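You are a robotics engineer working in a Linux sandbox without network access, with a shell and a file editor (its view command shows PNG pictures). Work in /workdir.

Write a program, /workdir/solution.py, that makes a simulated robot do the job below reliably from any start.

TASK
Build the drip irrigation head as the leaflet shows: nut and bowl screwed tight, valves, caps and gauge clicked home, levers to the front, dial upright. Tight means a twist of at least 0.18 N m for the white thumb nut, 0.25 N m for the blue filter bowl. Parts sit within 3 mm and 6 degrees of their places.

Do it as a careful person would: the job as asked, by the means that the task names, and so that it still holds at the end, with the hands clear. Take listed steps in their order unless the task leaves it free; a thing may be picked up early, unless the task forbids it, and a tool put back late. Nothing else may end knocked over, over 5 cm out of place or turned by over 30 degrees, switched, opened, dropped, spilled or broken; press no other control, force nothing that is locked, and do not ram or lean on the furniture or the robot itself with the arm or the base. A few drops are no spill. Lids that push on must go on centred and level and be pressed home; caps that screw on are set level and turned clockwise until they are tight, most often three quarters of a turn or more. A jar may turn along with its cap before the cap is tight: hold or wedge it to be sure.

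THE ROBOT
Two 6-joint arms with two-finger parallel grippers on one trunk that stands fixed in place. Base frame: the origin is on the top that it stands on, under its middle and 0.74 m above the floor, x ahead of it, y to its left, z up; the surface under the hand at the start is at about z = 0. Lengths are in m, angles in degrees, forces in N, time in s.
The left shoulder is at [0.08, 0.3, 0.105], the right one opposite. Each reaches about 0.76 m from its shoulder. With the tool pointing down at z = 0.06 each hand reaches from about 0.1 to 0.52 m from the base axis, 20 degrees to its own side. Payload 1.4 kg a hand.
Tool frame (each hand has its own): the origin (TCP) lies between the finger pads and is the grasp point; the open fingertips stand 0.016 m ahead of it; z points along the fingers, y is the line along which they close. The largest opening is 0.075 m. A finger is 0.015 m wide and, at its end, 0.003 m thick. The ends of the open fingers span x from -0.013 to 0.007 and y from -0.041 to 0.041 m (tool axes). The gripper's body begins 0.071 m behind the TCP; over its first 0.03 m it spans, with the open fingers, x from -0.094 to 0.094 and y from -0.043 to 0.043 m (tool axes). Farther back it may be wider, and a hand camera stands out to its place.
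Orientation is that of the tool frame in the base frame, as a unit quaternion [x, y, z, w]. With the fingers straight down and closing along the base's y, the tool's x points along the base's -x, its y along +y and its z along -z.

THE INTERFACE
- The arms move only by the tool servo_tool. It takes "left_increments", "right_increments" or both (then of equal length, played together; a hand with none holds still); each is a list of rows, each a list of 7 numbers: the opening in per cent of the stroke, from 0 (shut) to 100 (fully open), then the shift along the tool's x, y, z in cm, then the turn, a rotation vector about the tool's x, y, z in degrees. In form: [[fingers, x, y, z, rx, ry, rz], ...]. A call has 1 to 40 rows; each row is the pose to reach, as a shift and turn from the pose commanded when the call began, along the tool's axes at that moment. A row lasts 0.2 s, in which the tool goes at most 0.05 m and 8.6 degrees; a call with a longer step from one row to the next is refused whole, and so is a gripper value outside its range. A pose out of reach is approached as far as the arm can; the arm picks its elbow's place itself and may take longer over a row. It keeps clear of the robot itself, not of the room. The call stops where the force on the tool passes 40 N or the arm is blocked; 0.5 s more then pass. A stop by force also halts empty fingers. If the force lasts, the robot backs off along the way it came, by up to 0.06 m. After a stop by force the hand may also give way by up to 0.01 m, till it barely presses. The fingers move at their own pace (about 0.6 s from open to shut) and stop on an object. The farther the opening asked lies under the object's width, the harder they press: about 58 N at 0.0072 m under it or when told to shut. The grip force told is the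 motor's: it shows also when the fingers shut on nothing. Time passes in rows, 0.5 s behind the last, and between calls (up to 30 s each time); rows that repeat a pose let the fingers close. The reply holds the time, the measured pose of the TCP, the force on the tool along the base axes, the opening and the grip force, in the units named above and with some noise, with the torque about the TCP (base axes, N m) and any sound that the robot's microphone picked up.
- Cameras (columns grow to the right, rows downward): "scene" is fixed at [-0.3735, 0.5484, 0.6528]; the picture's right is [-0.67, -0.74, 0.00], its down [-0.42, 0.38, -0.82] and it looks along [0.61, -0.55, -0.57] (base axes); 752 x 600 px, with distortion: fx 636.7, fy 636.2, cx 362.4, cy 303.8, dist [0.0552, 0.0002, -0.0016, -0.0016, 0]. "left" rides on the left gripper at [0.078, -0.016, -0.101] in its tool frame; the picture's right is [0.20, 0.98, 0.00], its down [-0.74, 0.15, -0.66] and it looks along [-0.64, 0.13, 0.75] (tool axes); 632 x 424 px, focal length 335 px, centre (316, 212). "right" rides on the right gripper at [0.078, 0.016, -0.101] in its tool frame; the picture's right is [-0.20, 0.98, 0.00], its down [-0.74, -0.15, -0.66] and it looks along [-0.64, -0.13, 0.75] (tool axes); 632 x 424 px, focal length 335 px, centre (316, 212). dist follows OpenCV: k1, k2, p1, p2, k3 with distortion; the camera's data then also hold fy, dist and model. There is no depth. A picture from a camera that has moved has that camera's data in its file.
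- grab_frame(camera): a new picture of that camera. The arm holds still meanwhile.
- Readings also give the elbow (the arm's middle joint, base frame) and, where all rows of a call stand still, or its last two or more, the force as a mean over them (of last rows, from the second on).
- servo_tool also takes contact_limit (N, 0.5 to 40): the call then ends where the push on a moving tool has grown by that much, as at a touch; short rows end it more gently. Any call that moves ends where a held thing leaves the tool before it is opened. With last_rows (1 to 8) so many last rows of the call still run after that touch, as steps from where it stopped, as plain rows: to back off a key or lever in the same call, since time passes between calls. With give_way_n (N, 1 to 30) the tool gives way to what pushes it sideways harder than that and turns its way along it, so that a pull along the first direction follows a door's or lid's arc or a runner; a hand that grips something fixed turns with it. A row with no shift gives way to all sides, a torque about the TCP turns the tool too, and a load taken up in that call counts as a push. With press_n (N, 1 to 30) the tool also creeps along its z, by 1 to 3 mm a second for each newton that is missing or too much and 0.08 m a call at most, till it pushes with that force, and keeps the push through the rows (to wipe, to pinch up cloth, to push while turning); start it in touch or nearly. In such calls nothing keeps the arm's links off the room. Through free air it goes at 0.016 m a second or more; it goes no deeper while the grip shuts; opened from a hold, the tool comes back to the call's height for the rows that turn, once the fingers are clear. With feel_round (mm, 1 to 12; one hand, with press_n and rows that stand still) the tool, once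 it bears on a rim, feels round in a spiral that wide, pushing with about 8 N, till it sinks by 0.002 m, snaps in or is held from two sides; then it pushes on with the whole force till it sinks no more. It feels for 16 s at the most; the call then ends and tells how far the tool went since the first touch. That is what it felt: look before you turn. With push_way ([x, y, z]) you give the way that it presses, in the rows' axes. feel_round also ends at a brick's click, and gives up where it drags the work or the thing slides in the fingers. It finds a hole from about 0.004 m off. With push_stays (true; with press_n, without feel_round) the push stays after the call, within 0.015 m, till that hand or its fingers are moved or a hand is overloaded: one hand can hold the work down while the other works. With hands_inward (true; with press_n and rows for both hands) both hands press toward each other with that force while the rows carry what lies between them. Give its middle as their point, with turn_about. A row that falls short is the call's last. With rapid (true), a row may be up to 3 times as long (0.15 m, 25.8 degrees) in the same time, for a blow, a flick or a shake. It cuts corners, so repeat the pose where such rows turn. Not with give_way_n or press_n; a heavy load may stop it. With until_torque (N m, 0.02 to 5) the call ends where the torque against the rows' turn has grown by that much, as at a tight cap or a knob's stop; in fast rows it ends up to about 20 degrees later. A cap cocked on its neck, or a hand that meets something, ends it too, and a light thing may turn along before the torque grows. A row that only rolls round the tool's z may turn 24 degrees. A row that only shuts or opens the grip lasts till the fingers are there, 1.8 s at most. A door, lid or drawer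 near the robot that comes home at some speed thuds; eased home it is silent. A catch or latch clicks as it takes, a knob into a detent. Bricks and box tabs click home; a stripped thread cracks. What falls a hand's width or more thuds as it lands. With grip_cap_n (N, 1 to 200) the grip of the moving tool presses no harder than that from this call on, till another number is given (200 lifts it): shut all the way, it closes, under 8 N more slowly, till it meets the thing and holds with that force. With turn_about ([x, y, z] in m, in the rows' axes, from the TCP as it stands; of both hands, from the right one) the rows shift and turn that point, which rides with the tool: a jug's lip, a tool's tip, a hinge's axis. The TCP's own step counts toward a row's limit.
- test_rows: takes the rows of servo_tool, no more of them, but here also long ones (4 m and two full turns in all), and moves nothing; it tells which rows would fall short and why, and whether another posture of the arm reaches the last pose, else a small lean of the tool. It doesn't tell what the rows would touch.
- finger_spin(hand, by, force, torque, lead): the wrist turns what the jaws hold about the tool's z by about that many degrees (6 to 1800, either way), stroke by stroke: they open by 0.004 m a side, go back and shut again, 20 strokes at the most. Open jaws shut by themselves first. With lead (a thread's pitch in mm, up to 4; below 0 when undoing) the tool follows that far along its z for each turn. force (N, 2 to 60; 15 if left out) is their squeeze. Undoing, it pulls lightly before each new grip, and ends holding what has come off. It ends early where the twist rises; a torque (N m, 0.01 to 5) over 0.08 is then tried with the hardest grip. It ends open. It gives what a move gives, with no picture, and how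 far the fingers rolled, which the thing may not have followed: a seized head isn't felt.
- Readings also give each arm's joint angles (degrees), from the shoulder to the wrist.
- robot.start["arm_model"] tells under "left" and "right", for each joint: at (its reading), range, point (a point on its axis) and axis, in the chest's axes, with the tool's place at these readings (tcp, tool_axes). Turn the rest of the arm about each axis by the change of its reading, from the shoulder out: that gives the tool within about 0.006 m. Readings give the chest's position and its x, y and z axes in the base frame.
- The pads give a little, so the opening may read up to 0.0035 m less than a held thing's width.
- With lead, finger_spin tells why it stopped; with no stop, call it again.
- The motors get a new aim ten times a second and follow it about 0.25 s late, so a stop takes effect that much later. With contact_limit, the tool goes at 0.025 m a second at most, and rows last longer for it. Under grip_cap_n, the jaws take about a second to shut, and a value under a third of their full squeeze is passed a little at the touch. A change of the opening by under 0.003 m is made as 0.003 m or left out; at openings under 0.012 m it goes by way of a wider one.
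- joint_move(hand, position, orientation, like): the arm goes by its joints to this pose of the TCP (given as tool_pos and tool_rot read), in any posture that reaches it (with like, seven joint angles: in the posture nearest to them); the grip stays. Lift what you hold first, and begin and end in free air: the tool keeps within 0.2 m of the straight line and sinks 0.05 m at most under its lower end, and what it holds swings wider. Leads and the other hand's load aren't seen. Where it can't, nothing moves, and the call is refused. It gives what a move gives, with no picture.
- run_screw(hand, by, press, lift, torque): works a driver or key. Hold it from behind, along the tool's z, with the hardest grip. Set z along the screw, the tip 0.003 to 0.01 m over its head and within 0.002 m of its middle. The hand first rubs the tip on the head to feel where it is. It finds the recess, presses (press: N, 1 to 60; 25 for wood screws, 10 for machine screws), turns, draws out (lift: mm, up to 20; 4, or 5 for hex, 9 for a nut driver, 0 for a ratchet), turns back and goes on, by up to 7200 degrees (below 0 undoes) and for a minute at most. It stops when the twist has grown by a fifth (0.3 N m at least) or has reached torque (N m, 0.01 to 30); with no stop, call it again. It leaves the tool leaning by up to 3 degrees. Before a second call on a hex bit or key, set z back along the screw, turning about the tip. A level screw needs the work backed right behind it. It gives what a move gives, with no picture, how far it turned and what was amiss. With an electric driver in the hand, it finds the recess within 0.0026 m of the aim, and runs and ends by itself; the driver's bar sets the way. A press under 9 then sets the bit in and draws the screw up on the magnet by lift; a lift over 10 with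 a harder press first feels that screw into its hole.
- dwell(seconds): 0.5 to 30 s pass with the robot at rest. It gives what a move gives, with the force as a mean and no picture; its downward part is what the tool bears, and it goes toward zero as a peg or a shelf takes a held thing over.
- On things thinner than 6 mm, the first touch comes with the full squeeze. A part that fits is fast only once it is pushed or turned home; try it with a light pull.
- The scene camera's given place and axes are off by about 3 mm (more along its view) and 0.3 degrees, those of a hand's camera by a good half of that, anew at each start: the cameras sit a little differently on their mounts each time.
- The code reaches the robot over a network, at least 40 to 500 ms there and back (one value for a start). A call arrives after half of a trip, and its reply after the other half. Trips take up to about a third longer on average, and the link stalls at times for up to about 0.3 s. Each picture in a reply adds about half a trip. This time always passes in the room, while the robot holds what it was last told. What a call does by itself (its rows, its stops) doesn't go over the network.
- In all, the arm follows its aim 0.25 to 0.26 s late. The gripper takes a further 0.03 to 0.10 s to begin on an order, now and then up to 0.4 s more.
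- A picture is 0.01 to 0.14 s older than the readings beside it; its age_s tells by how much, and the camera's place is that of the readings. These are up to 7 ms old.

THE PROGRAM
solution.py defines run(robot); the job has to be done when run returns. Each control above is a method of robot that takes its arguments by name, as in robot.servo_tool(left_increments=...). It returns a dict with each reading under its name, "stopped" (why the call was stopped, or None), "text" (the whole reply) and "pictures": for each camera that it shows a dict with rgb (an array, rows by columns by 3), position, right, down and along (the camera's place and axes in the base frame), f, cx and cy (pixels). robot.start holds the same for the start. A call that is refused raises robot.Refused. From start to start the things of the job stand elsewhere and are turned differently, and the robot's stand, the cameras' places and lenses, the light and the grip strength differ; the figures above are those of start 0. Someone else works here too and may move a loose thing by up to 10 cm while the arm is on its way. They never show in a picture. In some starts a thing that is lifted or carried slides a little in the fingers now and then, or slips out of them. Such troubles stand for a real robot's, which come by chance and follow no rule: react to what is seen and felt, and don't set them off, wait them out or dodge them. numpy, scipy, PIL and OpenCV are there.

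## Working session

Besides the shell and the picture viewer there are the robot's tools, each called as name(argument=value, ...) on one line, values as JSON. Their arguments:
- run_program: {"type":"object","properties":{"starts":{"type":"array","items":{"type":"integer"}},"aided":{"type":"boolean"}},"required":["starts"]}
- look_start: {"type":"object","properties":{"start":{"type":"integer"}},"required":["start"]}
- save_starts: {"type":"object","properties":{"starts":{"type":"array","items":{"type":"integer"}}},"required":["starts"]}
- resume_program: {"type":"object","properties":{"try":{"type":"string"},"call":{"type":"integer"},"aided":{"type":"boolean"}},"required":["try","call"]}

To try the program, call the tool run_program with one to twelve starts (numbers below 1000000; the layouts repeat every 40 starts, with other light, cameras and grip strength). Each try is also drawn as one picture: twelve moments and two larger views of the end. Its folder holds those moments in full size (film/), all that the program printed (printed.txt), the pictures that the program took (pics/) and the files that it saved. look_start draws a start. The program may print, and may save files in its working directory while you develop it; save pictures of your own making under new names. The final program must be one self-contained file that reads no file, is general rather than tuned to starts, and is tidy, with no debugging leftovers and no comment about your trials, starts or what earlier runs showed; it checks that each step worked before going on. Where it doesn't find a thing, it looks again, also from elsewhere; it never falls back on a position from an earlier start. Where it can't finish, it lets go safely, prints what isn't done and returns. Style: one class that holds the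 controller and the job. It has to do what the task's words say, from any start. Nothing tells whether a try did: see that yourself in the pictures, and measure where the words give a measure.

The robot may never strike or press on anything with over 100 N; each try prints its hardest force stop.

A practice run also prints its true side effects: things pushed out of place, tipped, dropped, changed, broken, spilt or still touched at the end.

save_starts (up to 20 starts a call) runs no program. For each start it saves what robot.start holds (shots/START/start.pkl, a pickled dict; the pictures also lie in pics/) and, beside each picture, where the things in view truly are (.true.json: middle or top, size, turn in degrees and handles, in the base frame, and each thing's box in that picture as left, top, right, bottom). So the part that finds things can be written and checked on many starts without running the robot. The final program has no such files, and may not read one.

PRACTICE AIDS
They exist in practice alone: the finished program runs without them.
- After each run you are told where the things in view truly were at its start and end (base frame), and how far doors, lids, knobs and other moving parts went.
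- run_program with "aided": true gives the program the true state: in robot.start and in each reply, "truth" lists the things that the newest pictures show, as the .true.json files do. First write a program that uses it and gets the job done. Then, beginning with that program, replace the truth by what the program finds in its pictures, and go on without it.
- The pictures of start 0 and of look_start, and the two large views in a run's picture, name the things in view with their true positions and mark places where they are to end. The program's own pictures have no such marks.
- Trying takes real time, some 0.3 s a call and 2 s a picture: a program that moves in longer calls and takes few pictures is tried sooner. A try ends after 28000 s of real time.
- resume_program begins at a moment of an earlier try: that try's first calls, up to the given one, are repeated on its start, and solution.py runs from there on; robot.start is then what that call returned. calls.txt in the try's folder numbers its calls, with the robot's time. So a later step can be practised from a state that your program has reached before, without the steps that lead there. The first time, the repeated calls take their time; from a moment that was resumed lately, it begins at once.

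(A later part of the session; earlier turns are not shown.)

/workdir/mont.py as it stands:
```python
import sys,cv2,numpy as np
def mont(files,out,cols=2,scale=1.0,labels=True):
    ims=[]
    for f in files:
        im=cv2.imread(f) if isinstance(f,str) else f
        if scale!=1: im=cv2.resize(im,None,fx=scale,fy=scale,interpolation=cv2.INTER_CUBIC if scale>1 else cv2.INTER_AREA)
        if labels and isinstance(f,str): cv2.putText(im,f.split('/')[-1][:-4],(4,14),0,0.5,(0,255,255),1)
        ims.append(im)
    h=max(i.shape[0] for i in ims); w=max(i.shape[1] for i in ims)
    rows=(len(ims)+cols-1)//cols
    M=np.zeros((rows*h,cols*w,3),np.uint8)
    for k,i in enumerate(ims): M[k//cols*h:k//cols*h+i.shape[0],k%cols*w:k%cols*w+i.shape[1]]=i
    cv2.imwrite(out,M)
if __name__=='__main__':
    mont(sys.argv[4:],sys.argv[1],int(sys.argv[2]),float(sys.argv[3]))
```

```bash
cd /workdir && cat kin.py dev/logger.py dev/lib.py dev/util.py dev/base0.py dev/mk0.sh dev/an2.py
```

```text
import numpy as np, pickle
from scipy.spatial.transform import Rotation as Rot
class Arm:
    def __init__(s, m, chest):
        idx=[0,1,3,4,5,6]
        s.at=np.radians(np.array(m['at'])[idx]); s.rng=np.radians(np.array(m['range'])[idx])
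        s.p=np.array(m['point'])[idx]+chest; a=np.array(m['axis'])[idx]; s.a=a/np.linalg.norm(a,axis=1)[:,None]
        s.tcp=np.array(m['tcp'])+chest; R=np.array(m['tool_axes']).T
        u,_,v=np.linalg.svd(R); s.R=u@v
    def fk(s,q,full=False):
        R=np.eye(3); t=np.zeros(3); P=[];A=[]
        for i in range(6):
            P.append(R@s.p[i]+t); A.append(R@s.a[i])
            r=Rot.from_rotvec(s.a[i]*(q[i]-s.at[i])).as_matrix()
            t=t+R@(s.p[i]-r@s.p[i]); R=R@r
        if full: return R@s.tcp+t, R@s.R, np.array(P), np.array(A)
        return R@s.tcp+t, R@s.R
    def ik(s,p,R,q0=None):
        q=s.at.copy() if q0 is None else q0.copy()
        for it in range(100):
            pp,RR,P,A=s.fk(q,True)
            e=np.r_[p-pp,0.2*Rot.from_matrix(R@RR.T).as_rotvec()]
            if np.linalg.norm(e)<1e-5: return q,True
            J=np.vstack([np.cross(A,pp-P).T,0.2*A.T])
            dq=J.T@np.linalg.solve(J@J.T+1e-4*np.eye(6),e)
            q=q+dq*min(1,0.3/np.abs(dq).max())
        return q,False
if __name__=='__main__':
    np.set_printoptions(precision=4,suppress=True,linewidth=150)
    d=pickle.load(open('shots/0/start.pkl','rb'))
    A=Arm(d['arm_model']['left'],np.array(d['chest position']))
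    p,R,P,Ax=A.fk(np.radians([0,0,90,0,90,0]),True); print(p,R,P,Ax,sep='\n')
    p,R,P,Ax=A.fk(np.radians([0,0,90,90,90,0]),True); print(p,R,P,Ax,sep='\n')
    D=np.diag([-1,1,-1.])
    for z in [0.01,0.06,0.1,0.14,0.16,0.18,0.2,0.22,0.25]:
        row=[]
        for r in [0.08,0.12,0.16,0.2,0.25,0.3,0.35,0.4,0.45,0.5,0.52,0.55]:
            q,ok=A.ik(np.array([0.06+r,0.3,z]),D)
            row.append(f'{np.degrees(q[3]):5.0f}' if ok else '    -')
        print(z,''.join(row))
class Logged:
    """dev only: records every call and reply"""
    def __init__(self, robot):
        self._r = robot; self.Refused = robot.Refused; self.start = robot.start
        self.log = [('start', {}, self._strip(robot.start))]
    def _strip(self, r):
        d = {k: v for k, v in r.items() if k != 'pictures'}
        d['pictures'] = {c: {k: v for k, v in p.items() if k != 'rgb'} for c, p in r.get('pictures', {}).items()}
        return d
    def __getattr__(self, name):
        f = getattr(self._r, name)
        def call(**kw):
            try:
                r = f(**kw)
            except self.Refused as e:
                self.log.append((name, kw, {'refused': str(e)})); raise
            self.log.append((name, kw, self._strip(r)))
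            return r
        return call
    def note(self, what, **kw):
        self.log.append(('note:' + what, kw, {}))
    def save(self):
        import pickle
        pickle.dump(self.log, open('log.pkl', 'wb'))
import sys,glob,os
sys.path.insert(0,'/workdir/dev')
from util import *
for _f in sorted(glob.glob('/workdir/src/[0-8]*.py')):
    exec(compile(open(_f).read(),_f,'exec'))
def draw(view,edges,match=None,scale=2,img=None,col=None):
    im=img if img is not None else cv2.resize(np.clip(view.image*1.15,0,255).astype(np.uint8)[:,:,::-1],None,fx=scale,fy=scale,interpolation=cv2.INTER_CUBIC)
    px=(project(view,edges.points)+0.5)*scale-0.5
    for k,p in enumerate(px):
        c=col or ((0,255,0) if match is None or match[k]>0.4 else (0,0,255))
        cv2.circle(im,(int(round(p[0]*16)),int(round(p[1]*16))),12,c,-1,cv2.LINE_AA,4)
    return im
def runlog(run):
    """yields (kind, kw, reply, png files) """
    L=pickle.load(open(run+'/log.pkl','rb'))
    return L
def runpics(run):
    """list of (png, camera, last readings, index in log)"""
    L=runlog(run); files=sorted(glob.glob(run+'/pics/*.png'))
    files=[f for f in files if not os.path.basename(f).startswith('000_')]
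    out=[];k=0;last=None
    for i,(n,kw,r) in enumerate(L):
        if 't' in r: last=r
        if n=='grab_frame':
            if k<len(files): out.append((files[k],kw['camera'],last,i))
            k+=1
    return out,L
import sys; sys.path.insert(0,'/workdir'); sys.path.insert(0,'/workdir/dev')
import numpy as np, cv2, json, pickle, glob
from scipy.spatial.transform import Rotation as Rot
from mont import mont
np.set_printoptions(precision=4,suppress=True,linewidth=190)
def loadpic(png):
    d=json.load(open(png[:-4]+'.json')); d['rgb']=cv2.imread(png)[:,:,::-1].copy(); return d
def truth(s):
    th={}
    for c in ['scene','left','right']:
        for t in json.load(open(f'/workdir/shots/{s}/pics/000_{c}.true.json'))['things']:
            th[(t['name'],tuple(t['centre']))]=t
    return list(th.values())
def origin(s):
    c=[t for t in truth(s%40) if 'ring' in t['name']][0]['centre']
    return np.array([c[0]+0.02,c[1]-0.29,0])
def proj(d,P):
    R=np.array([d['right'],d['down'],d['along']]); X=(np.asarray(P)-d['position'])@R.T
    K=np.array([[d['f'],0,d['cx']],[0,d.get('fy',d['f']),d['cy']],[0,0,1]])
    return cv2.projectPoints(X.reshape(-1,3),np.zeros(3),np.zeros(3),K,np.array(d.get('dist',[0]*5),float))[0].reshape(X.shape[:-1]+(2,))
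D=np.diag([-1,1,-1.])
def tool(yaw,pitch,roll=0,side=0):
    return Rot.from_euler('z',yaw,degrees=True).as_matrix()@Rot.from_euler('y',-pitch,degrees=True).as_matrix()@Rot.from_euler('x',side,degrees=True).as_matrix()@D@Rot.from_euler('z',roll,degrees=True).as_matrix()
class Ctl:
    def __init__(s,robot):
        s.r=robot; s.A={h:Arm(robot.start['arm_model'][h],np.array(robot.start['chest position'])) for h in ['left','right']}
        s.q={}; s.gap={'left':100,'right':100}
        for h in s.A:
            p=np.array([0.36,0.3 if h=='left' else -0.3,0.19]); s.sync(h,p,tool(0,20))
    def sync(s,h,p,R):
        s.r.joint_move(hand=h,position=list(map(float,p)),orientation=Rot.from_matrix(R).as_quat().tolist())
        s.q[h],_=s.A[h].ik(np.array(p),R,s.q.get(h))
    def rows(s,h,qs,gap=None,**kw):
        A=s.A[h]
        if gap is not None: s.gap[h]=gap
        for k in range(0,len(qs),40):
            p0,R0=A.fk(s.q[h]); rows=[]
            for q in qs[k:k+40]:
                p,R=A.fk(q)
                rows.append([s.gap[h]]+list(map(float,np.r_[R0.T@(p-p0)*100,np.degrees(Rot.from_matrix(R0.T@R).as_rotvec())])))
            r=s.r.servo_tool(**{h+'_increments':rows},**kw); s.q[h]=q
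            s.r.note('cmd',h=h,q=q)
            if r['stopped']: print('STOP',r['stopped'])
        return r
    def go(s,h,p,R,gap=None,step=0.03,hold=1):
        A=s.A[h]; p0,R0=A.fk(s.q[h]); p=np.array(p,float)
        w=Rot.from_matrix(R@R0.T).as_rotvec()
        n=int(max(np.linalg.norm(p-p0)/step,np.degrees(np.linalg.norm(w))/6))+1
        q=s.q[h]; qs=[]
        for k in range(1,n+1):
            q,ok=A.ik(p0+(p-p0)*k/n,Rot.from_rotvec(w*k/n).as_matrix()@R0,q)
            if not ok or (q<A.rng[:,0]).any() or (q>A.rng[:,1]).any(): print('unreach',h,p.round(3),np.degrees(q).round()); return None
            qs.append(q)
        return s.rows(h,qs+[q]*hold,gap)
    def pic(s,c):
        return s.r.grab_frame(camera=c)
def run(robot):
    robot=Logged(robot)
    try: go(robot)
    finally: robot.save()
cd /workdir; (cat dev/logger.py; sed '/^if __name__/,$d' kin.py; cat dev/base0.py $1) > solution.py
import os; os.environ['OMP_NUM_THREADS']='1'
from geo import *
from kin import Arm
from scipy.optimize import least_squares
items=pickle.load(open('dev/items1.pkl','rb'))
np.set_printoptions(precision=2,suppress=True,linewidth=190,floatmode='fixed',sign=' ')
for run in sorted({I['key'] for I in items}):
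    L=runlog(run); st=L[0][2]
    for h in ('left','right'):
        its=[I for I in items if I['key']==run and I['hand']==h]
        if len(its)<8: continue
        A=Arm(st['arm_model'][h],np.array(st['chest position']))
        rows=[]
        for I in its:
            Tr=I['p0']@inverse(MOUNT[h]); q0=np.radians(np.array(I['r'][h+'_joint angles'])[[0,1,3,4,5,6]])
            q,_=A.ik(Tr[:3,3],Tr[:3,:3],q0)
            Tt=I['pose']@inverse(MOUNT[h]); qt,_=A.ik(Tt[:3,3],Tt[:3,:3],q0)
            qc=[x[1]['q'] for x in L[:I['i']] if x[0]=='note:cmd' and x[1]['h']==h][-1]
            I.update(q=q,qt=qt,qc=qc,Tt=Tt,Tr=Tr)
            if run==sys.argv[1]: print(np.degrees(q).round(),np.degrees(qt-q),np.degrees(q-qc),twist_between(Tr,Tt)*np.r_[[1000]*3,[57.3]*3])
        def res(x,mode):
            out=[]
            for I in its:
                q=I['q']+x[:6]
                p,R,P,Ax=A.fk(I['q'],True)
                if 'g' in mode:
                    masses=[(1.5,(P[1]+P[2])/2,1),(1.0,(P[2]+P[3])/2,2),(0.45,P[4],3),(0.4,P[5],4),(0.6,P[5]+0.04*R[:,2],5)]
                    tau=np.array([sum(m*np.cross(c-P[j],-9.81*Z)@Ax[j] for m,c,k in masses if k>=j) for j in range(6)])
                    q=q+x[12:18]*tau*np.array([1,.2,.2,1,1,1])
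                if 'b' in mode: q=q+x[18:24]*np.clip(np.degrees(I['q']-I['qc'])/0.4,-1,1)
                if 's' in mode: q=q+x[24:30]*(I['q']-A.at)
                p,R=A.fk(q); T=pose(p,R)
                if 'm' in mode: T=T@pose(x[6:9],turn(x[9:12]))
                if 'B' in mode: T=nudged(pose(A.p[0]),x[30:36])@pose(-A.p[0])@T
                out.append(twist_between(T,I['Tt'])*np.r_[[1000]*3,[400]*3])
            return np.r_[np.ravel(out),x*10]
        for mode in ('','m','mg','mb','ms','mB','mgb','mgbsB'):
            s=least_squares(res,np.zeros(36),args=(mode,),x_scale=0.01,max_nfev=12)
            r=s.fun[:-36].reshape(-1,6)
            print(run[-8:],h,mode.ljust(5),'rms',r.std(0)*np.r_[1,1,1,[57.3/400]*3],'off',np.degrees(s.x[:6]),*( [ 'mount',s.x[6:9]*1000,np.degrees(s.x[9:12])] if mode in('m','mgb') else []),*(['\n   g',np.degrees(s.x[12:18]),'b',np.degrees(s.x[18:24])] if mode=='mgb' else []))
```

View /workdir/start0/pics/000_scene.png

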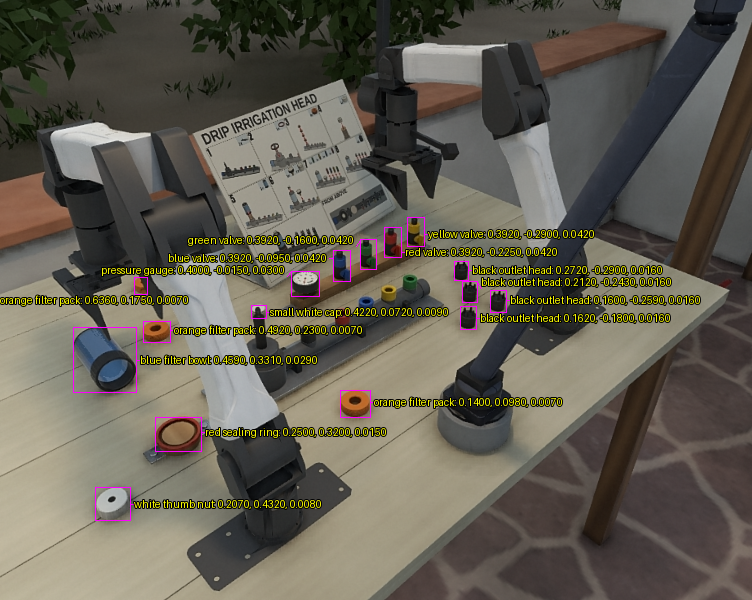

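```bash
cd /workdir && cat tab.py && python3 tab.py | cut -c1-420 | head -50; python3 -c "
import pickle
D=pickle.load(open('dev/D1.pkl','rb')); print({k:round(float(v),1) for k,v in D.items()})
d=pickle.load(open('shots/0/start.pkl','rb')); print(d.keys()); print(d['arm_model'])"; cat shots/0/pics/000_scene.true.json | head -c 1500
```

```text
import json,glob,pickle
for s in range(40):
    th={}
    for c in ['scene','left','right']:
        for t in json.load(open(f'shots/{s}/pics/000_{c}.true.json'))['things']:
            th[(t['name'],tuple(t['centre']))]=t
    d=pickle.load(open(f'shots/{s}/start.pkl','rb'))
    p=d['pictures']['scene']
    print('==',s,'cam',p['position'],round(p['f']), len(th))
    out=[]
    for (n,c),t in sorted(th.items()):
        short={'black outlet head':'H','blue filter bowl':'BOWL','orange filter pack':'P','pressure gauge':'G','red sealing ring':'RING','small white cap':'CAP','white thumb nut':'NUT'}.get(n,n[:3])
        out.append(f"{short}({c[0]:.3f},{c[1]:.3f},{c[2]:.3f},y{t['yaw']:.0f}"+(f",t{t['tilt']}" if t['tilt'] else '')+')')
    print(' '.join(out))
== 0 cam [-0.3735  0.5484  0.6528] 637 16
H(0.160,-0.259,0.016,y-105) H(0.162,-0.180,0.016,y-120) H(0.212,-0.243,0.016,y-97) H(0.272,-0.290,0.016,y-127) BOWL(0.459,0.331,0.029,y-3,t91) blu(0.392,-0.095,0.042,y-90) gre(0.392,-0.160,0.042,y-90) P(0.140,0.098,0.007,y-112) P(0.492,0.230,0.007,y-60) P(0.636,0.175,0.007,y-106) G(0.400,-0.015,0.030,y-90) RING(0.250,0.320,0.015,y-90) red(0.392,-0.225,0.042,y-90) CAP(0.422,0.072,0.009,y136) NUT(0.207,0.432,0.008,y-69
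== 1 cam [-0.2425  0.6779  1.2245] 816 16
H(0.192,-0.127,0.016,y-78) H(0.241,-0.245,0.016,y-96) H(0.265,-0.359,0.013,y-90,t90) BOWL(0.489,0.284,0.029,y168,t91) blu(0.392,-0.095,0.042,y-90) gre(0.392,-0.160,0.042,y-90) P(0.095,0.136,0.007,y-50) P(0.366,0.356,0.007,y76) P(0.385,0.188,0.007,y-25) P(0.502,0.094,0.007,y-14) G(0.400,-0.015,0.030,y-90) RING(0.250,0.320,0.015,y-90) red(0.392,-0.225,0.042,y-90) CAP(0.345,0.030,0.009,y-98) NUT(0.253,0.481,0.008,y150) 
== 2 cam [-0.1374  0.8534  1.085 ] 816 16
H(0.150,-0.436,0.013,y52,t90) H(0.163,-0.239,0.013,y25,t90) H(0.193,-0.357,0.016,y-97) H(0.329,-0.452,0.016,y-82) BOWL(0.480,0.160,0.029,y74,t91) blu(0.392,-0.195,0.042,y-90) gre(0.392,-0.260,0.042,y-90) P(0.045,0.158,0.007,y131) P(0.371,0.162,0.007,y107) P(0.409,0.278,0.007,y165) P(0.574,0.279,0.007,y112) G(0.368,-0.078,0.017,y46,t57) RING(0.250,0.220,0.015,y-90) red(0.392,-0.325,0.042,y-90) NUT(0.330,0.261,0.008,y-
== 3 cam [-0.3537 -1.3068  1.1181] 816 16
H(0.166,-0.398,0.016,y-112) H(0.240,-0.359,0.016,y-81) H(0.291,-0.327,0.016,y-87) BOWL(0.444,0.249,0.029,y91,t91) blu(0.392,-0.195,0.042,y-90) gre(0.392,-0.260,0.042,y-90) P(0.322,0.313,0.007,y82) P(0.382,0.425,0.007,y11) P(0.407,0.116,0.007,y-127) P(0.470,-0.167,0.007,y12) G(0.400,-0.115,0.030,y-90) RING(0.250,0.220,0.015,y-90) red(0.392,-0.325,0.042,y-90) CAP(0.453,0.005,0.009,y-41) NUT(0.273,0.414,0.008,y36) yel(0
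== 4 cam [-0.0288 -1.0786  0.9694] 816 16
H(0.154,-0.358,0.016,y-115) H(0.253,-0.457,0.016,y-69) H(0.301,-0.335,0.016,y-72) H(0.331,-0.393,0.016,y-61) BOWL(0.510,0.308,0.029,y145,t91) blu(0.392,-0.195,0.042,y-90) gre(0.392,-0.260,0.042,y-90) P(0.081,0.006,0.007,y175) P(0.127,0.158,0.007,y-79) P(0.165,0.000,0.007,y5) P(0.480,-0.088,0.007,y102) G(0.398,-0.037,0.024,y-1,t90) RING(0.250,0.220,0.015,y-90) red(0.392,-0.325,0.042,y-90) NUT(0.329,0.253,0.008,y-165) 
== 5 cam [-0.6897 -1.1947  0.75  ] 816 16
H(0.245,-0.288,0.013,y-23,t90) H(0.299,-0.306,0.016,y-90) H(0.342,-0.399,0.013,y-107,t90) BOWL(0.407,0.269,0.029,y95,t91) blu(0.392,-0.145,0.042,y-90) gre(0.392,-0.210,0.042,y-90) P(0.117,0.055,0.007,y167) P(0.392,0.099,0.007,y151) P(0.472,0.388,0.007,y21) P(0.611,0.083,0.007,y-34) G(0.400,-0.065,0.030,y-90) RING(0.250,0.270,0.015,y-90) red(0.392,-0.275,0.042,y-90) CAP(0.357,0.030,0.009,y-64) NUT(0.248,0.448,0.008,y1
== 6 cam [-0.6978 -1.1635  1.22  ] 816 16
H(0.117,-0.461,0.013,y-176,t90) H(0.174,-0.309,0.016,y-84) H(0.216,-0.467,0.013,y74,t90) H(0.295,-0.428,0.016,y-62) BOWL(0.466,0.156,0.029,y139,t91) blu(0.392,-0.295,0.042,y-90) gre(0.392,-0.360,0.042,y-90) P(0.154,0.129,0.007,y3) P(0.338,0.163,0.007,y-157) P(0.377,0.014,0.007,y-69) G(0.400,-0.215,0.030,y-90) RING(0.250,0.120,0.015,y-90) red(0.392,-0.425,0.042,y-90) CAP(0.365,-0.125,0.009,y-93) NUT(0.348,0.265,0.008,
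== 7 cam [ 0.1058 -0.2809  1.1447] 523 16
H(0.113,-0.552,0.013,y-70,t90) H(0.177,-0.597,0.013,y-8,t90) H(0.178,-0.455,0.016,y-63) BOWL(0.416,-0.053,0.056,y-95) blu(0.392,-0.395,0.042,y-90) gre(0.392,-0.460,0.042,y-90) P(0.138,-0.024,0.007,y-3) P(0.141,-0.195,0.007,y-84) P(0.486,-0.221,0.007,y19) P(0.509,-0.421,0.007,y-135) G(0.400,-0.315,0.030,y-90) RING(0.250,0.020,0.015,y-90) red(0.392,-0.525,0.042,y-90) CAP(0.392,-0.216,0.009,y19) NUT(0.338,0.046,0.008,y3
== 8 cam [-0.2219 -1.0694  1.4886] 816 16
H(0.167,-0.430,0.016,y-59) H(0.258,-0.440,0.016,y-74) H(0.270,-0.331,0.016,y-53) H(0.324,-0.331,0.013,y12,t90) BOWL(0.389,0.159,0.056,y-86) blu(0.392,-0.195,0.042,y-90) gre(0.392,-0.260,0.042,y-90) P(0.165,0.120,0.007,y-152) P(0.466,-0.183,0.007,y168) P(0.497,0.245,0.007,y120) P(0.577,0.145,0.007,y-53) G(0.400,-0.115,0.030,y-90) RING(0.250,0.220,0.015,y-90) red(0.392,-0.325,0.042,y-90) NUT(0.354,0.262,0.008,y-68) yel
== 9 cam [ 0.0684 -1.2403  0.8468] 816 16
H(0.126,-0.442,0.013,y31,t90) H(0.188,-0.361,0.016,y-83) H(0.205,-0.469,0.016,y-66) H(0.260,-0.536,0.016,y-71) BOWL(0.459,0.024,0.056,y-71) blu(0.392,-0.295,0.042,y-90) gre(0.392,-0.360,0.042,y-90) P(0.183,-0.096,0.007,y2) P(0.354,0.228,0.007,y-15) P(0.510,0.162,0.007,y-63) G(0.400,-0.215,0.030,y-90) RING(0.250,0.120,0.015,y-90) red(0.392,-0.425,0.042,y-90) CAP(0.364,-0.014,0.009,y111) NUT(0.352,0.129,0.008,y157) yel
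== 10 cam [-0.013  -0.8778  0.7115] 686 16
H(0.154,-0.422,0.013,y37,t90) H(0.187,-0.337,0.016,y-106) H(0.240,-0.430,0.016,y-108) BOWL(0.476,0.143,0.029,y149,t91) blu(0.392,-0.295,0.042,y-90) gre(0.392,-0.360,0.042,y-90) P(0.124,0.100,0.007,y125) P(0.241,0.300,0.007,y175) P(0.434,-0.035,0.007,y10) P(0.502,-0.005,0.007,y-30) G(0.385,-0.100,0.022,y-140,t180) RING(0.250,0.120,0.015,y-90) red(0.392,-0.425,0.042,y-90) CAP(0.356,-0.068,0.009,y-15) NUT(0.242,0.223,0.
== 11 cam [-0.1752  0.846   1.0878] 816 16
H(0.162,-0.234,0.016,y-75) H(0.176,-0.385,0.013,y115,t90) H(0.186,-0.286,0.016,y-75) H(0.304,-0.288,0.013,y-170,t90) BOWL(0.470,0.230,0.056,y-102) blu(0.392,-0.145,0.042,y-90) gre(0.392,-0.210,0.042,y-90) lea(0.656,-0.120,0.133,y-96) P(0.388,0.281,0.007,y-166) P(0.433,0.399,0.007,y167) P(0.479,0.066,0.007,y-84) G(0.400,-0.065,0.030,y-90) RING(0.250,0.270,0.015,y-90) red(0.392,-0.275,0.042,y-90) NUT(0.397,0.198,0.008,
== 12 cam [-0.1224 -0.2859  0.9328] 604 16
H(0.156,-0.137,0.013,y-46,t90) H(0.166,-0.216,0.016,y-103) H(0.250,-0.180,0.016,y-114) H(0.303,-0.148,0.016,y-121) BOWL(0.366,0.445,0.056,y-51) blu(0.392,0.005,0.042,y-90) gre(0.392,-0.060,0.042,y-90) P(0.165,0.245,0.007,y21) P(0.168,0.371,0.007,y110) P(0.178,0.114,0.007,y-100) P(0.470,0.217,0.007,y150) G(0.400,0.085,0.030,y-90) RING(0.250,0.420,0.015,y-90) red(0.392,-0.125,0.042,y-90) CAP(0.368,0.211,0.009,y106) yel
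== 13 cam [-0.5691  0.8609  1.0634] 816 16
H(0.064,-0.063,0.016,y-126) H(0.128,0.008,0.016,y-80) H(0.142,-0.082,0.016,y-82) H(0.168,-0.160,0.016,y-55) BOWL(0.347,0.366,0.056,y-105) blu(0.342,0.055,0.042,y-90) gre(0.342,-0.010,0.042,y-90) P(0.055,0.438,0.007,y135) P(0.344,0.599,0.007,y124) P(0.435,0.453,0.007,y19) P(0.493,0.305,0.007,y-81) RING(0.200,0.470,0.015,y-90) red(0.342,-0.075,0.042,y-90) CAP(0.323,0.218,0.009,y136) NUT(0.282,0.474,0.008,y-85) yel(0.34
== 14 cam [-0.0142 -0.4845  1.1204] 489 16
H(0.134,-0.509,0.016,y-70) H(0.140,-0.592,0.013,y-132,t90) H(0.331,-0.642,0.016,y-56) H(0.342,-0.553,0.016,y-95) BOWL(0.410,0.003,0.056,y-106) blu(0.392,-0.395,0.042,y-90) gre(0.392,-0.460,0.042,y-90) P(0.412,-0.120,0.007,y8) P(0.470,-0.307,0.007,y-108) P(0.518,0.121,0.007,y-38) P(0.548,0.045,0.007,y-171) G(0.400,-0.315,0.030,y-90) RING(0.250,0.020,0.015,y-90) red(0.392,-0.525,0.042,y-90) NUT(0.402,0.099,0.008,y59) y
== 15 cam [-0.403   1.3682  0.6459] 816 16
H(0.134,-0.017,0.013,y25,t90) H(0.179,-0.108,0.016,y-83) H(0.198,-0.028,0.016,y-95) BOWL(0.416,0.541,0.029,y-175,t91) blu(0.392,0.105,0.042,y-90) gre(0.392,0.040,0.042,y-90) P(0.128,0.423,0.007,y-158) P(0.162,0.281,0.007,y175) P(0.388,0.349,0.007,y-31) P(0.489,0.688,0.007,y-79) G(0.441,0.216,0.017,y113,t57) RING(0.250,0.520,0.015,y-90) red(0.392,-0.025,0.042,y-90) CAP(0.345,0.284,0.009,y-96) NUT(0.310,0.640,0.008,y10
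== 16 cam [-0.0906  0.0282  0.6381] 298 16
H(0.119,-0.053,0.013,y159,t90) H(0.238,-0.097,0.013,y173,t90) H(0.296,-0.042,0.013,y40,t90) BOWL(0.346,0.511,0.056,y-113) blu(0.392,0.105,0.042,y-90) gre(0.392,0.040,0.042,y-90) P(0.126,0.142,0.007,y-65) P(0.222,0.700,0.007,y64) P(0.399,0.672,0.007,y-116) P(0.432,0.501,0.007,y30) G(0.400,0.185,0.030,y-90) RING(0.250,0.520,0.015,y-90) red(0.392,-0.025,0.042,y-90) CAP(0.387,0.295,0.009,y62) NUT(0.309,0.607,0.008,y-58) 
== 17 cam [-0.337   0.6112  0.6957] 759 16
H(0.229,-0.281,0.016,y-111) H(0.252,-0.220,0.016,y-90) H(0.295,-0.369,0.013,y-117,t90) BOWL(0.465,0.207,0.029,y-60,t91) blu(0.392,-0.095,0.042,y-90) gre(0.392,-0.160,0.042,y-90) P(0.121,0.212,0.007,y105) P(0.177,0.032,0.007,y71) P(0.226,0.461,0.007,y119) P(0.337,0.469,0.007,y73) G(0.454,0.037,0.022,y158,t180) RING(0.250,0.320,0.015,y-90) red(0.392,-0.225,0.042,y-90) CAP(0.428,0.099,0.009,y-115) NUT(0.382,0.353,0.008,
== 18 cam [-0.5649 -0.8458  1.4339] 816 16
H(0.126,-0.060,0.016,y-61) H(0.237,-0.072,0.013,y-71,t90) H(0.325,-0.027,0.013,y-176,t90) BOWL(0.443,0.415,0.029,y-99,t91) blu(0.392,0.105,0.042,y-90) gre(0.392,0.040,0.042,y-90) P(0.061,0.466,0.007,y-57) P(0.458,0.072,0.007,y174) P(0.525,0.431,0.007,y-109) P(0.652,0.432,0.007,y-41) G(0.425,0.244,0.017,y153,t59) RING(0.250,0.520,0.015,y-90) red(0.392,-0.025,0.042,y-90) CAP(0.357,0.292,0.009,y178) NUT(0.355,0.510,0.00
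== 19 cam [-0.3768 -0.5535  1.0715] 816 16
H(0.099,0.021,0.016,y-104) H(0.214,-0.094,0.013,y17,t90) H(0.251,-0.036,0.016,y-101) H(0.331,-0.045,0.016,y-122) BOWL(0.426,0.470,0.056,y-112) blu(0.392,0.105,0.042,y-90) dri(0.270,0.230,0.070,y-90) gre(0.392,0.040,0.042,y-90) P(0.325,0.636,0.007,y-85) P(0.436,0.336,0.007,y-159) P(0.573,0.539,0.007,y173) G(0.374,0.228,0.017,y85,t57) RING(0.250,0.520,0.015,y-90) red(0.392,-0.025,0.042,y-90) CAP(0.359,0.287,0.009,y63) 
== 20 cam [-0.2452 -0.3412  0.913 ] 748 16
H(0.057,0.150,0.013,y-58,t90) H(0.105,-0.027,0.013,y-52,t90) H(0.171,0.024,0.016,y-116) H(0.290,-0.007,0.016,y-54) BOWL(0.350,0.445,0.029,y75,t91) blu(0.342,0.155,0.042,y-90) gre(0.342,0.090,0.042,y-90) P(0.035,0.446,0.007,y119) P(0.066,0.610,0.007,y-49) P(0.485,0.520,0.007,y171) G(0.350,0.235,0.030,y-90) RING(0.200,0.570,0.015,y-90) red(0.342,0.025,0.042,y-90) CAP(0.352,0.355,0.009,y11) NUT(0.209,0.703,0.008,y-112) 
== 21 cam [0.1179 0.0793 1.1219] 603 16
H(0.147,-0.162,0.013,y6,t90) H(0.170,-0.254,0.016,y-121) H(0.224,-0.240,0.013,y176,t90) H(0.301,-0.278,0.016,y-70) BOWL(0.560,0.166,0.056,y-63) blu(0.392,-0.095,0.042,y-90) gre(0.392,-0.160,0.042,y-90) P(0.154,0.015,0.007,y176) P(0.385,0.481,0.007,y22) P(0.397,0.292,0.007,y-29) P(0.476,0.129,0.007,y104) G(0.400,-0.015,0.030,y-90) RING(0.250,0.320,0.015,y-90) red(0.392,-0.225,0.042,y-90) CAP(0.442,0.046,0.009,y-122) y
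== 22 cam [-0.1884  0.6412  0.7812] 609 16
H(0.152,-0.280,0.013,y-153,t90) H(0.227,-0.349,0.013,y-143,t90) H(0.269,-0.247,0.016,y-116) H(0.288,-0.298,0.016,y-94) BOWL(0.399,0.249,0.029,y69,t91) blu(0.392,-0.095,0.042,y-90) dri(0.270,0.030,0.070,y-90) gre(0.392,-0.160,0.042,y-90) P(0.240,0.417,0.007,y-116) P(0.476,0.399,0.007,y99) P(0.592,0.232,0.007,y19) G(0.400,-0.015,0.030,y-90) RING(0.250,0.320,0.015,y-90) red(0.392,-0.225,0.042,y-90) NUT(0.309,0.445,0.008
== 23 cam [-0.0096  0.7684  1.2179] 816 16
H(0.158,-0.245,0.013,y-18,t90) H(0.216,-0.255,0.013,y-16,t90) H(0.271,-0.252,0.013,y90,t90) H(0.283,-0.344,0.016,y-91) BOWL(0.392,0.214,0.056,y-106) blu(0.392,-0.095,0.042,y-90) gre(0.392,-0.160,0.042,y-90) P(0.127,0.110,0.007,y130) P(0.448,0.084,0.007,y44) P(0.534,0.411,0.007,y121) P(0.602,0.207,0.007,y145) G(0.400,-0.015,0.030,y-90) RING(0.250,0.320,0.015,y-90) red(0.392,-0.225,0.042,y-90) NUT(0.428,0.339,0.008,y-8
== 24 cam [-0.1723 -0.331   0.931 ] 572 16
H(0.123,-0.096,0.016,y-54) H(0.179,-0.181,0.016,y-123) H(0.316,-0.132,0.013,y-132,t90) BOWL(0.458,0.340,0.029,y-115,t91) blu(0.392,0.005,0.042,y-90) gre(0.392,-0.060,0.042,y-90) P(0.331,0.484,0.007,y25) P(0.473,0.153,0.007,y0) P(0.480,0.055,0.007,y168) P(0.589,0.427,0.007,y-50) G(0.359,0.111,0.024,y100,t90) RING(0.250,0.420,0.015,y-90) red(0.392,-0.125,0.042,y-90) CAP(0.354,0.201,0.009,y-110) NUT(0.404,0.461,0.008,y1
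{'px': 43.9, 'py': 219.3, 'pz': 7.7, 'pipe_r': 13.7, 'pipe_z': 24.4, 'sl_r': 16.2, 'sl_y0': 190.8, 'sl_y1': 215.4, 'en_r': 16.0, 'en_y0': -213.5, 'en_y1': -196.9, 'fy': 135.1, 'f_r': 32.0, 'f_z': 48.7, 'n_r': 24.3, 'n_z': 70.4, 's_r': 7.7, 's_z': 124.9, 't_r': 3.7, 't_z': 140.0, 'gy': 49.9, 'y1': -19.9, 'y2': -71.9, 'y3': -124.0, 'y4': -176.0, 'so_r': 12.4, 'so_b': 6.5, 'so_z': 57.3, 'gs_r': 11.9, 'gs_b': 6.5, 'gs_z': 57.0, 'c1': 87.1, 'c2': -46.0, 'c3': -150.0, 'c_w': 5.1, 'c_x0': 13.0, 'c_x1': 22.8, 'c_z': 29.2, 'rk_w': 15.9, 'rk_y0': -341.4, 'rk_y1': -20.1, 'rk_z': 21.7, 'tab_l': 21.6, 'tab_w': 11.3, 'tab_z': 3.1, 'st_r': 26.4, 'st_z': 9.7, 'bo_r': 21.2, 'bo_z': 16.4, 'stab': 47.5, 'ri_r': 29.4, 'ri_b': 24.8, 'v_sr': 6.0, 'v_z1': 14.3, 'v_br': 11.2, 'v_z2': 39.9, 'v_cr': 11.3, 'v_z3': 55.2, 'v_tr': 5.5, 'v_hz': 26.2, 'v_hr': 7.4, 'v_hx': -16.6, 'v_lx': -26.4, 'v_lw': 2.1, 'v_l0': 16.5, 'v_l1': 38.2, 'g_sr': 6.0, 'g_z1': 13.5, 'g_hr': 8.5, 'g_z2': 27.8, 'g_r': 23.5, 'g_fr': 22.0, 'g_z3': 45.5, 'p_r': 20.6, 'p_b': 8.5, 'p_z': 14.0, 'nu_r': 17.9, 'nu_b': 3.9, 'nu_z': 14.6, 'ca_r': 11.3, 'ca_z': 16.8, 'h_r': 12.7, 'h_z': 21.2, 'h_b': 6.5, 'h_br': 1.7, 'h_bo': 5.5, 'b_cr': 29.5, 'b_cz': 20.0, 'b_b': 25.0, 'b_r': 27.0, 'b_z': 97.0, 'b_er': 27.0, 'b_ez': 101.0, 'b_nr': 6.0}
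dict_keys(['stopped', 'text', 't', 'left_tool_pos', 'left_tool_rot', 'left_ft_force', 'left_wrist_torque', 'left_finger_gap', 'left_grip_force', 'left_joint angles', 'left_elbow', 'right_tool_pos', 'right_tool_rot', 'right_ft_force', 'right_wrist_torque', 'right_finger_gap', 'right_grip_force', 'right_joint angles', 'right_elbow', 'chest position', 'chest axes', 'pictures', 'arm_model'])
{'left': {'at': [0.55, 25.06, 0.0, 76.51, 79.07, 89.35, 0.68], 'range': [[-148.0, 173.0], [-88.0, 118.0], [0.0, 0.0], [2.0, 175.0], [-88.0, 88.0], [2.0, 178.0], [-118.0, 118.0]], 'point': [[0.06, 0.3, -0.0409], [0.08, 0.2998, 0.0], [0.08, 0.2998, 0.0], [0.1918, 0.2987, 0.2392], [0.4439, 0.2963, 0.2488], [0.4825, 0.2959, 0.1744], [0.4426, 0.2959, 0.1395]], 'axis': [[0.0, 0.0, -1.0], [0.0096, 1.0, 0.0], [0.0, 0.0, 0.0], [0.0096, 1.0, 0.0], [0.0096, 1.0, 0.0], [0.9999, -0.0096, -0.0112], [0.0113, 0.0113, 0.9999]], 'slides': [False, False, False, False, False, False, False], 'tcp': [0.3972, 0.2943, 0.009], 'tool_axes': [[-0.9999, -0.0023, 0.0113], [-0.0024, 0.9999, -0.0113], [-0.0113, -0.0113, -0.9999]]}, 'right': {'at': [0.44, 25.95, 0.0, 73.5, 81.65, 89.36, 0.66], 'range': [[-148.0, 173.0], [-88.0, 118.0], [0.0, 0.0], [2.0, 175.0], [-88.0, 88.0], [2.0, 178.0], [-118.0, 118.0]], 'point': [[0.06, -0.3, -0.0409], [0.08, -0.2998, 0.0], [0.08, -0.2998, 0.0], [0.1955, -0.2989, 0.2374], [0.4471, -0.297, 0.2564], [0.4851, -0.2968, 0.1816], [0.4449, -0.2967, 0.1471]], 'axis': [[0.0, 0.0, 1.0], [-0.0076, 1.0, 0.0], [0.0, 0.0, 0.0], [-0.0076, 1.0, 0.0], [-0.0076, 1.0, 0.0], [-0.9998, -0.0076, 0.0192], [-0.0193, 0.0109, -0.9998]], 'slides': [False, False, False, False, False, False, False], 'tcp': [0.3984, -0.2951, 0.017], 'tool_axes': [[-0.9998, 0.0039, 0.0193], [0.0041, 0.9999, 0.0109], [-0.0193, 0.0109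, -0.9998]]}}
{"time_s": 0.0, "things": [{"name": "red sealing ring", "centre": [0.25, 0.32, 0.015], "size": [0.059, 0.059, 0.006], "yaw": -90.0, "tilt": 0, "foot_top_z": [0.012, 0.018], "box": [155, 417, 201, 451]}, {"name": "orange filter pack", "centre": [0.14, 0.098, 0.007], "size": [0.042, 0.042, 0.014], "yaw": -112.0, "tilt": 0, "foot_top_z": [0.0, 0.014], "box": [340, 390, 370, 417]}, {"name": "orange filter pack", "centre": [0.636, 0.175, 0.007], "size": [0.042, 0.042, 0.014], "yaw": -106.0, "tilt": 0, "foot_top_z": [0.0, 0.014], "box": [134, 277, 147, 294]}, {"name": "orange filter pack", "centre": [0.492, 0.23, 0.007], "size": [0.042, 0.042, 0.014], "yaw": -60.0, "tilt": 0, "foot_top_z": [0.0, 0.014], "box": [143, 321, 170, 342]}, {"name": "white thumb nut", "centre": [0.207, 0.432, 0.008], "size": [0.036, 0.036, 0.015], "yaw": -69.0, "tilt": 0, "foot_top_z": [0.0, 0.015], "box": [95, 487, 130, 520]}, {"name": "blue filter bowl", "centre": [0.459, 0.331, 0.029], "size": [0.059, 0.059, 0.111], "yaw": -3.0, "tilt": 91, "foot_top_z": [-0.001, 0.059], "box": [73, 327, 136, 392]}, {"name": "small white cap", "centre": [0.422, 0.072, 0.009], "size": [0.023, 0.023, 0.018], "yaw": 136.0, "tilt": 0, "foot_top_z": [0.0, 0.018], "box": [251, 305, 266, 318]}, {"name": "pressure gauge", "centre": [0.4, -0.015, 0.03], "size": [0.048, 0.048, 0.044], "yaw": -90.0, "tilt": 0, "foot_top_z": [0.008, 0.052], "box": [291, 271, 319, 296]}, {"name": "red valve", "centre": [0.392, -0.225, 0.042], "size"
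```

```bash
cd /workdir && ls runs runs/008_start10 runs/008_start10/pics | head -120; python3 mont.py v/a.png 2 1 $(ls runs/006_start0/pics/*.png | sed -n '6p;12p;20p;30p')
```

```text
runs:
003_start0
004_start0
005_start0
005_start1
006_start0
006_start22
007_start0
008_start10
008_start19

runs/008_start10:
calls.txt
film
film.png
log.pkl
pics
printed.txt
solution.py

runs/008_start10/pics:
000_left.json
000_left.png
000_right.json
000_right.png
000_scene.json
000_scene.png
010_left.json
010_left.png
015_left.json
015_left.png
019_left.json
019_left.png
052_right.json
052_right.png
056_right.json
056_right.png
060_right.json
060_right.png
069_right.json
069_right.png
073_right.json
073_right.png
077_right.json
077_right.png
```

View /workdir/v/a.png

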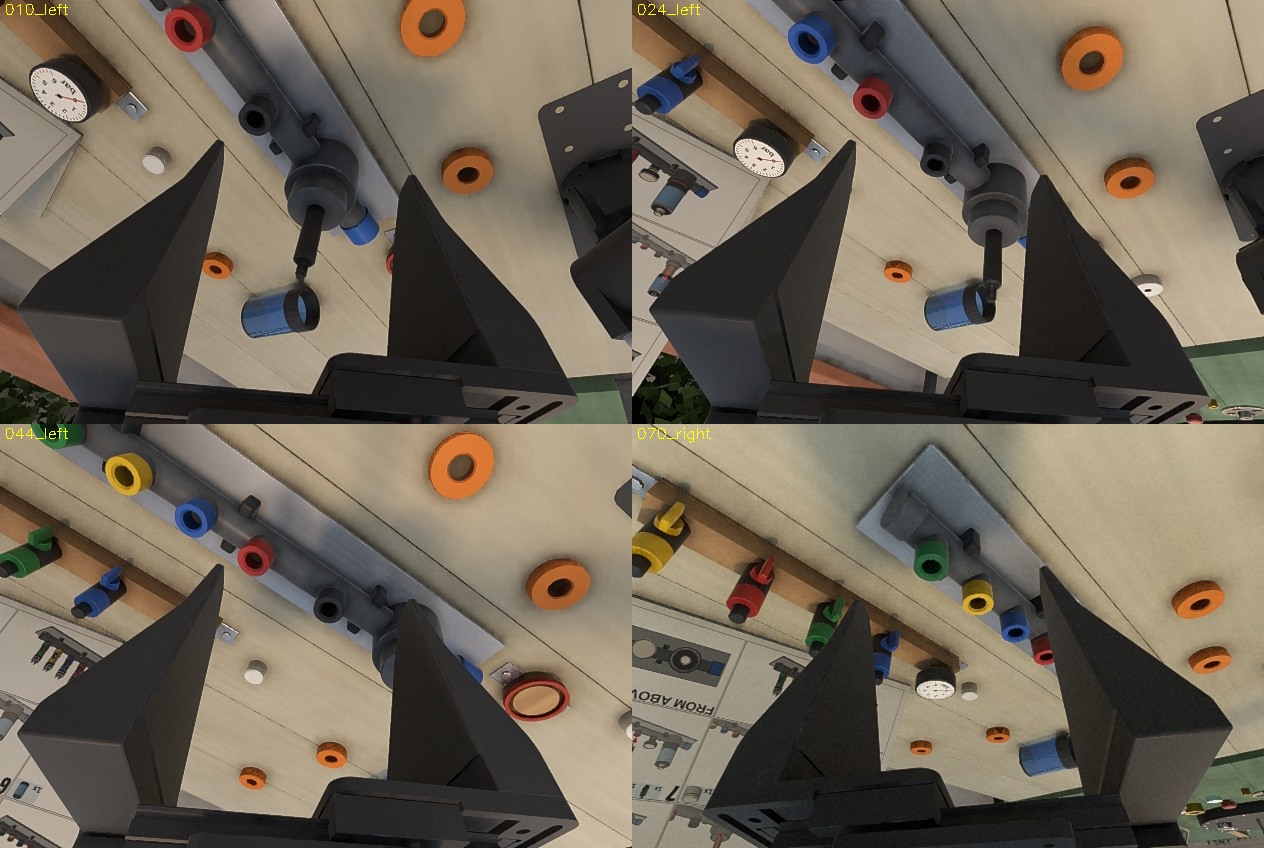

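```bash
cd /workdir && python3 mont.py v/b.png 3 1 runs/008_start10/pics/0[1-9]*.png; python3 - <<'E'
import pickle,numpy as np
L=pickle.load(open('runs/007_start0/log.pkl','rb'))
for n,kw,r in L[1:]:
    if n=='servo_tool' and r.get('stopped'): print(r['text']); break
print([ (n,r.get('t')) for n,kw,r in L[:30] if not n.startswith('note')])
E
```

```text
t: 50.3
left_tool_pos: [0.2502, 0.5799, 0.0823]
left_tool_rot: [0.003, 0.992, 0.0, -0.125]
left_ft_force: [-0.6, 0.0, 0.6]
left_wrist_torque: [-0.02, 0.02, 0.01]
left_finger_gap: 0.0
left_grip_force: 44.7
left_joint angles: [-45.6, 30.4, 0.0, 79.5, 80.1, 100.2, -44.9]
left_elbow: [0.168, 0.41, 0.3329]
right_tool_pos: [0.2519, -0.5011, 0.0177]
right_tool_rot: [0.002, 1.0, -0.016, 0.001]
right_ft_force: [1.2, 1.9, 6.7]
right_wrist_torque: [-0.02, -0.05, 0.02]
right_finger_gap: 0.0
right_grip_force: 0.1
right_joint angles: [-39.7, 12.2, 0.0, 116.2, 50.4, 91.3, -39.4]
right_elbow: [0.118, -0.3479, 0.363]
right joints allow a turn about the tool's z of: [170.0, -80.0]
chest position: [0.0001, -0.0, 0.1049]
chest axes: [[1.0, 0.0, 0.0001], [0.0, 1.0, -0.0001], [-0.0001, 0.0001, 1.0]]
stops so far: 1, the hardest at 42 N
stopped in row 4 (right hand): the force on the tool passed its limit at 42 N (the readings are from after the stop); the commanded pose is now the measured one
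[('start', 0.0), ('joint_move', 1.1), ('joint_move', 2.3), ('servo_tool', 5.5), ('servo_tool', 7.5), ('servo_tool', 9.0), ('grab_frame', None), ('servo_tool', 10.9), ('grab_frame', None), ('servo_tool', 12.9), ('grab_frame', None), ('servo_tool', 14.8), ('grab_frame', None), ('servo_tool', 17.5), ('servo_tool', 19.6), ('servo_tool', 21.1), ('grab_frame', None), ('servo_tool', 23.0), ('grab_frame', None), ('servo_tool', 24.9)]
```

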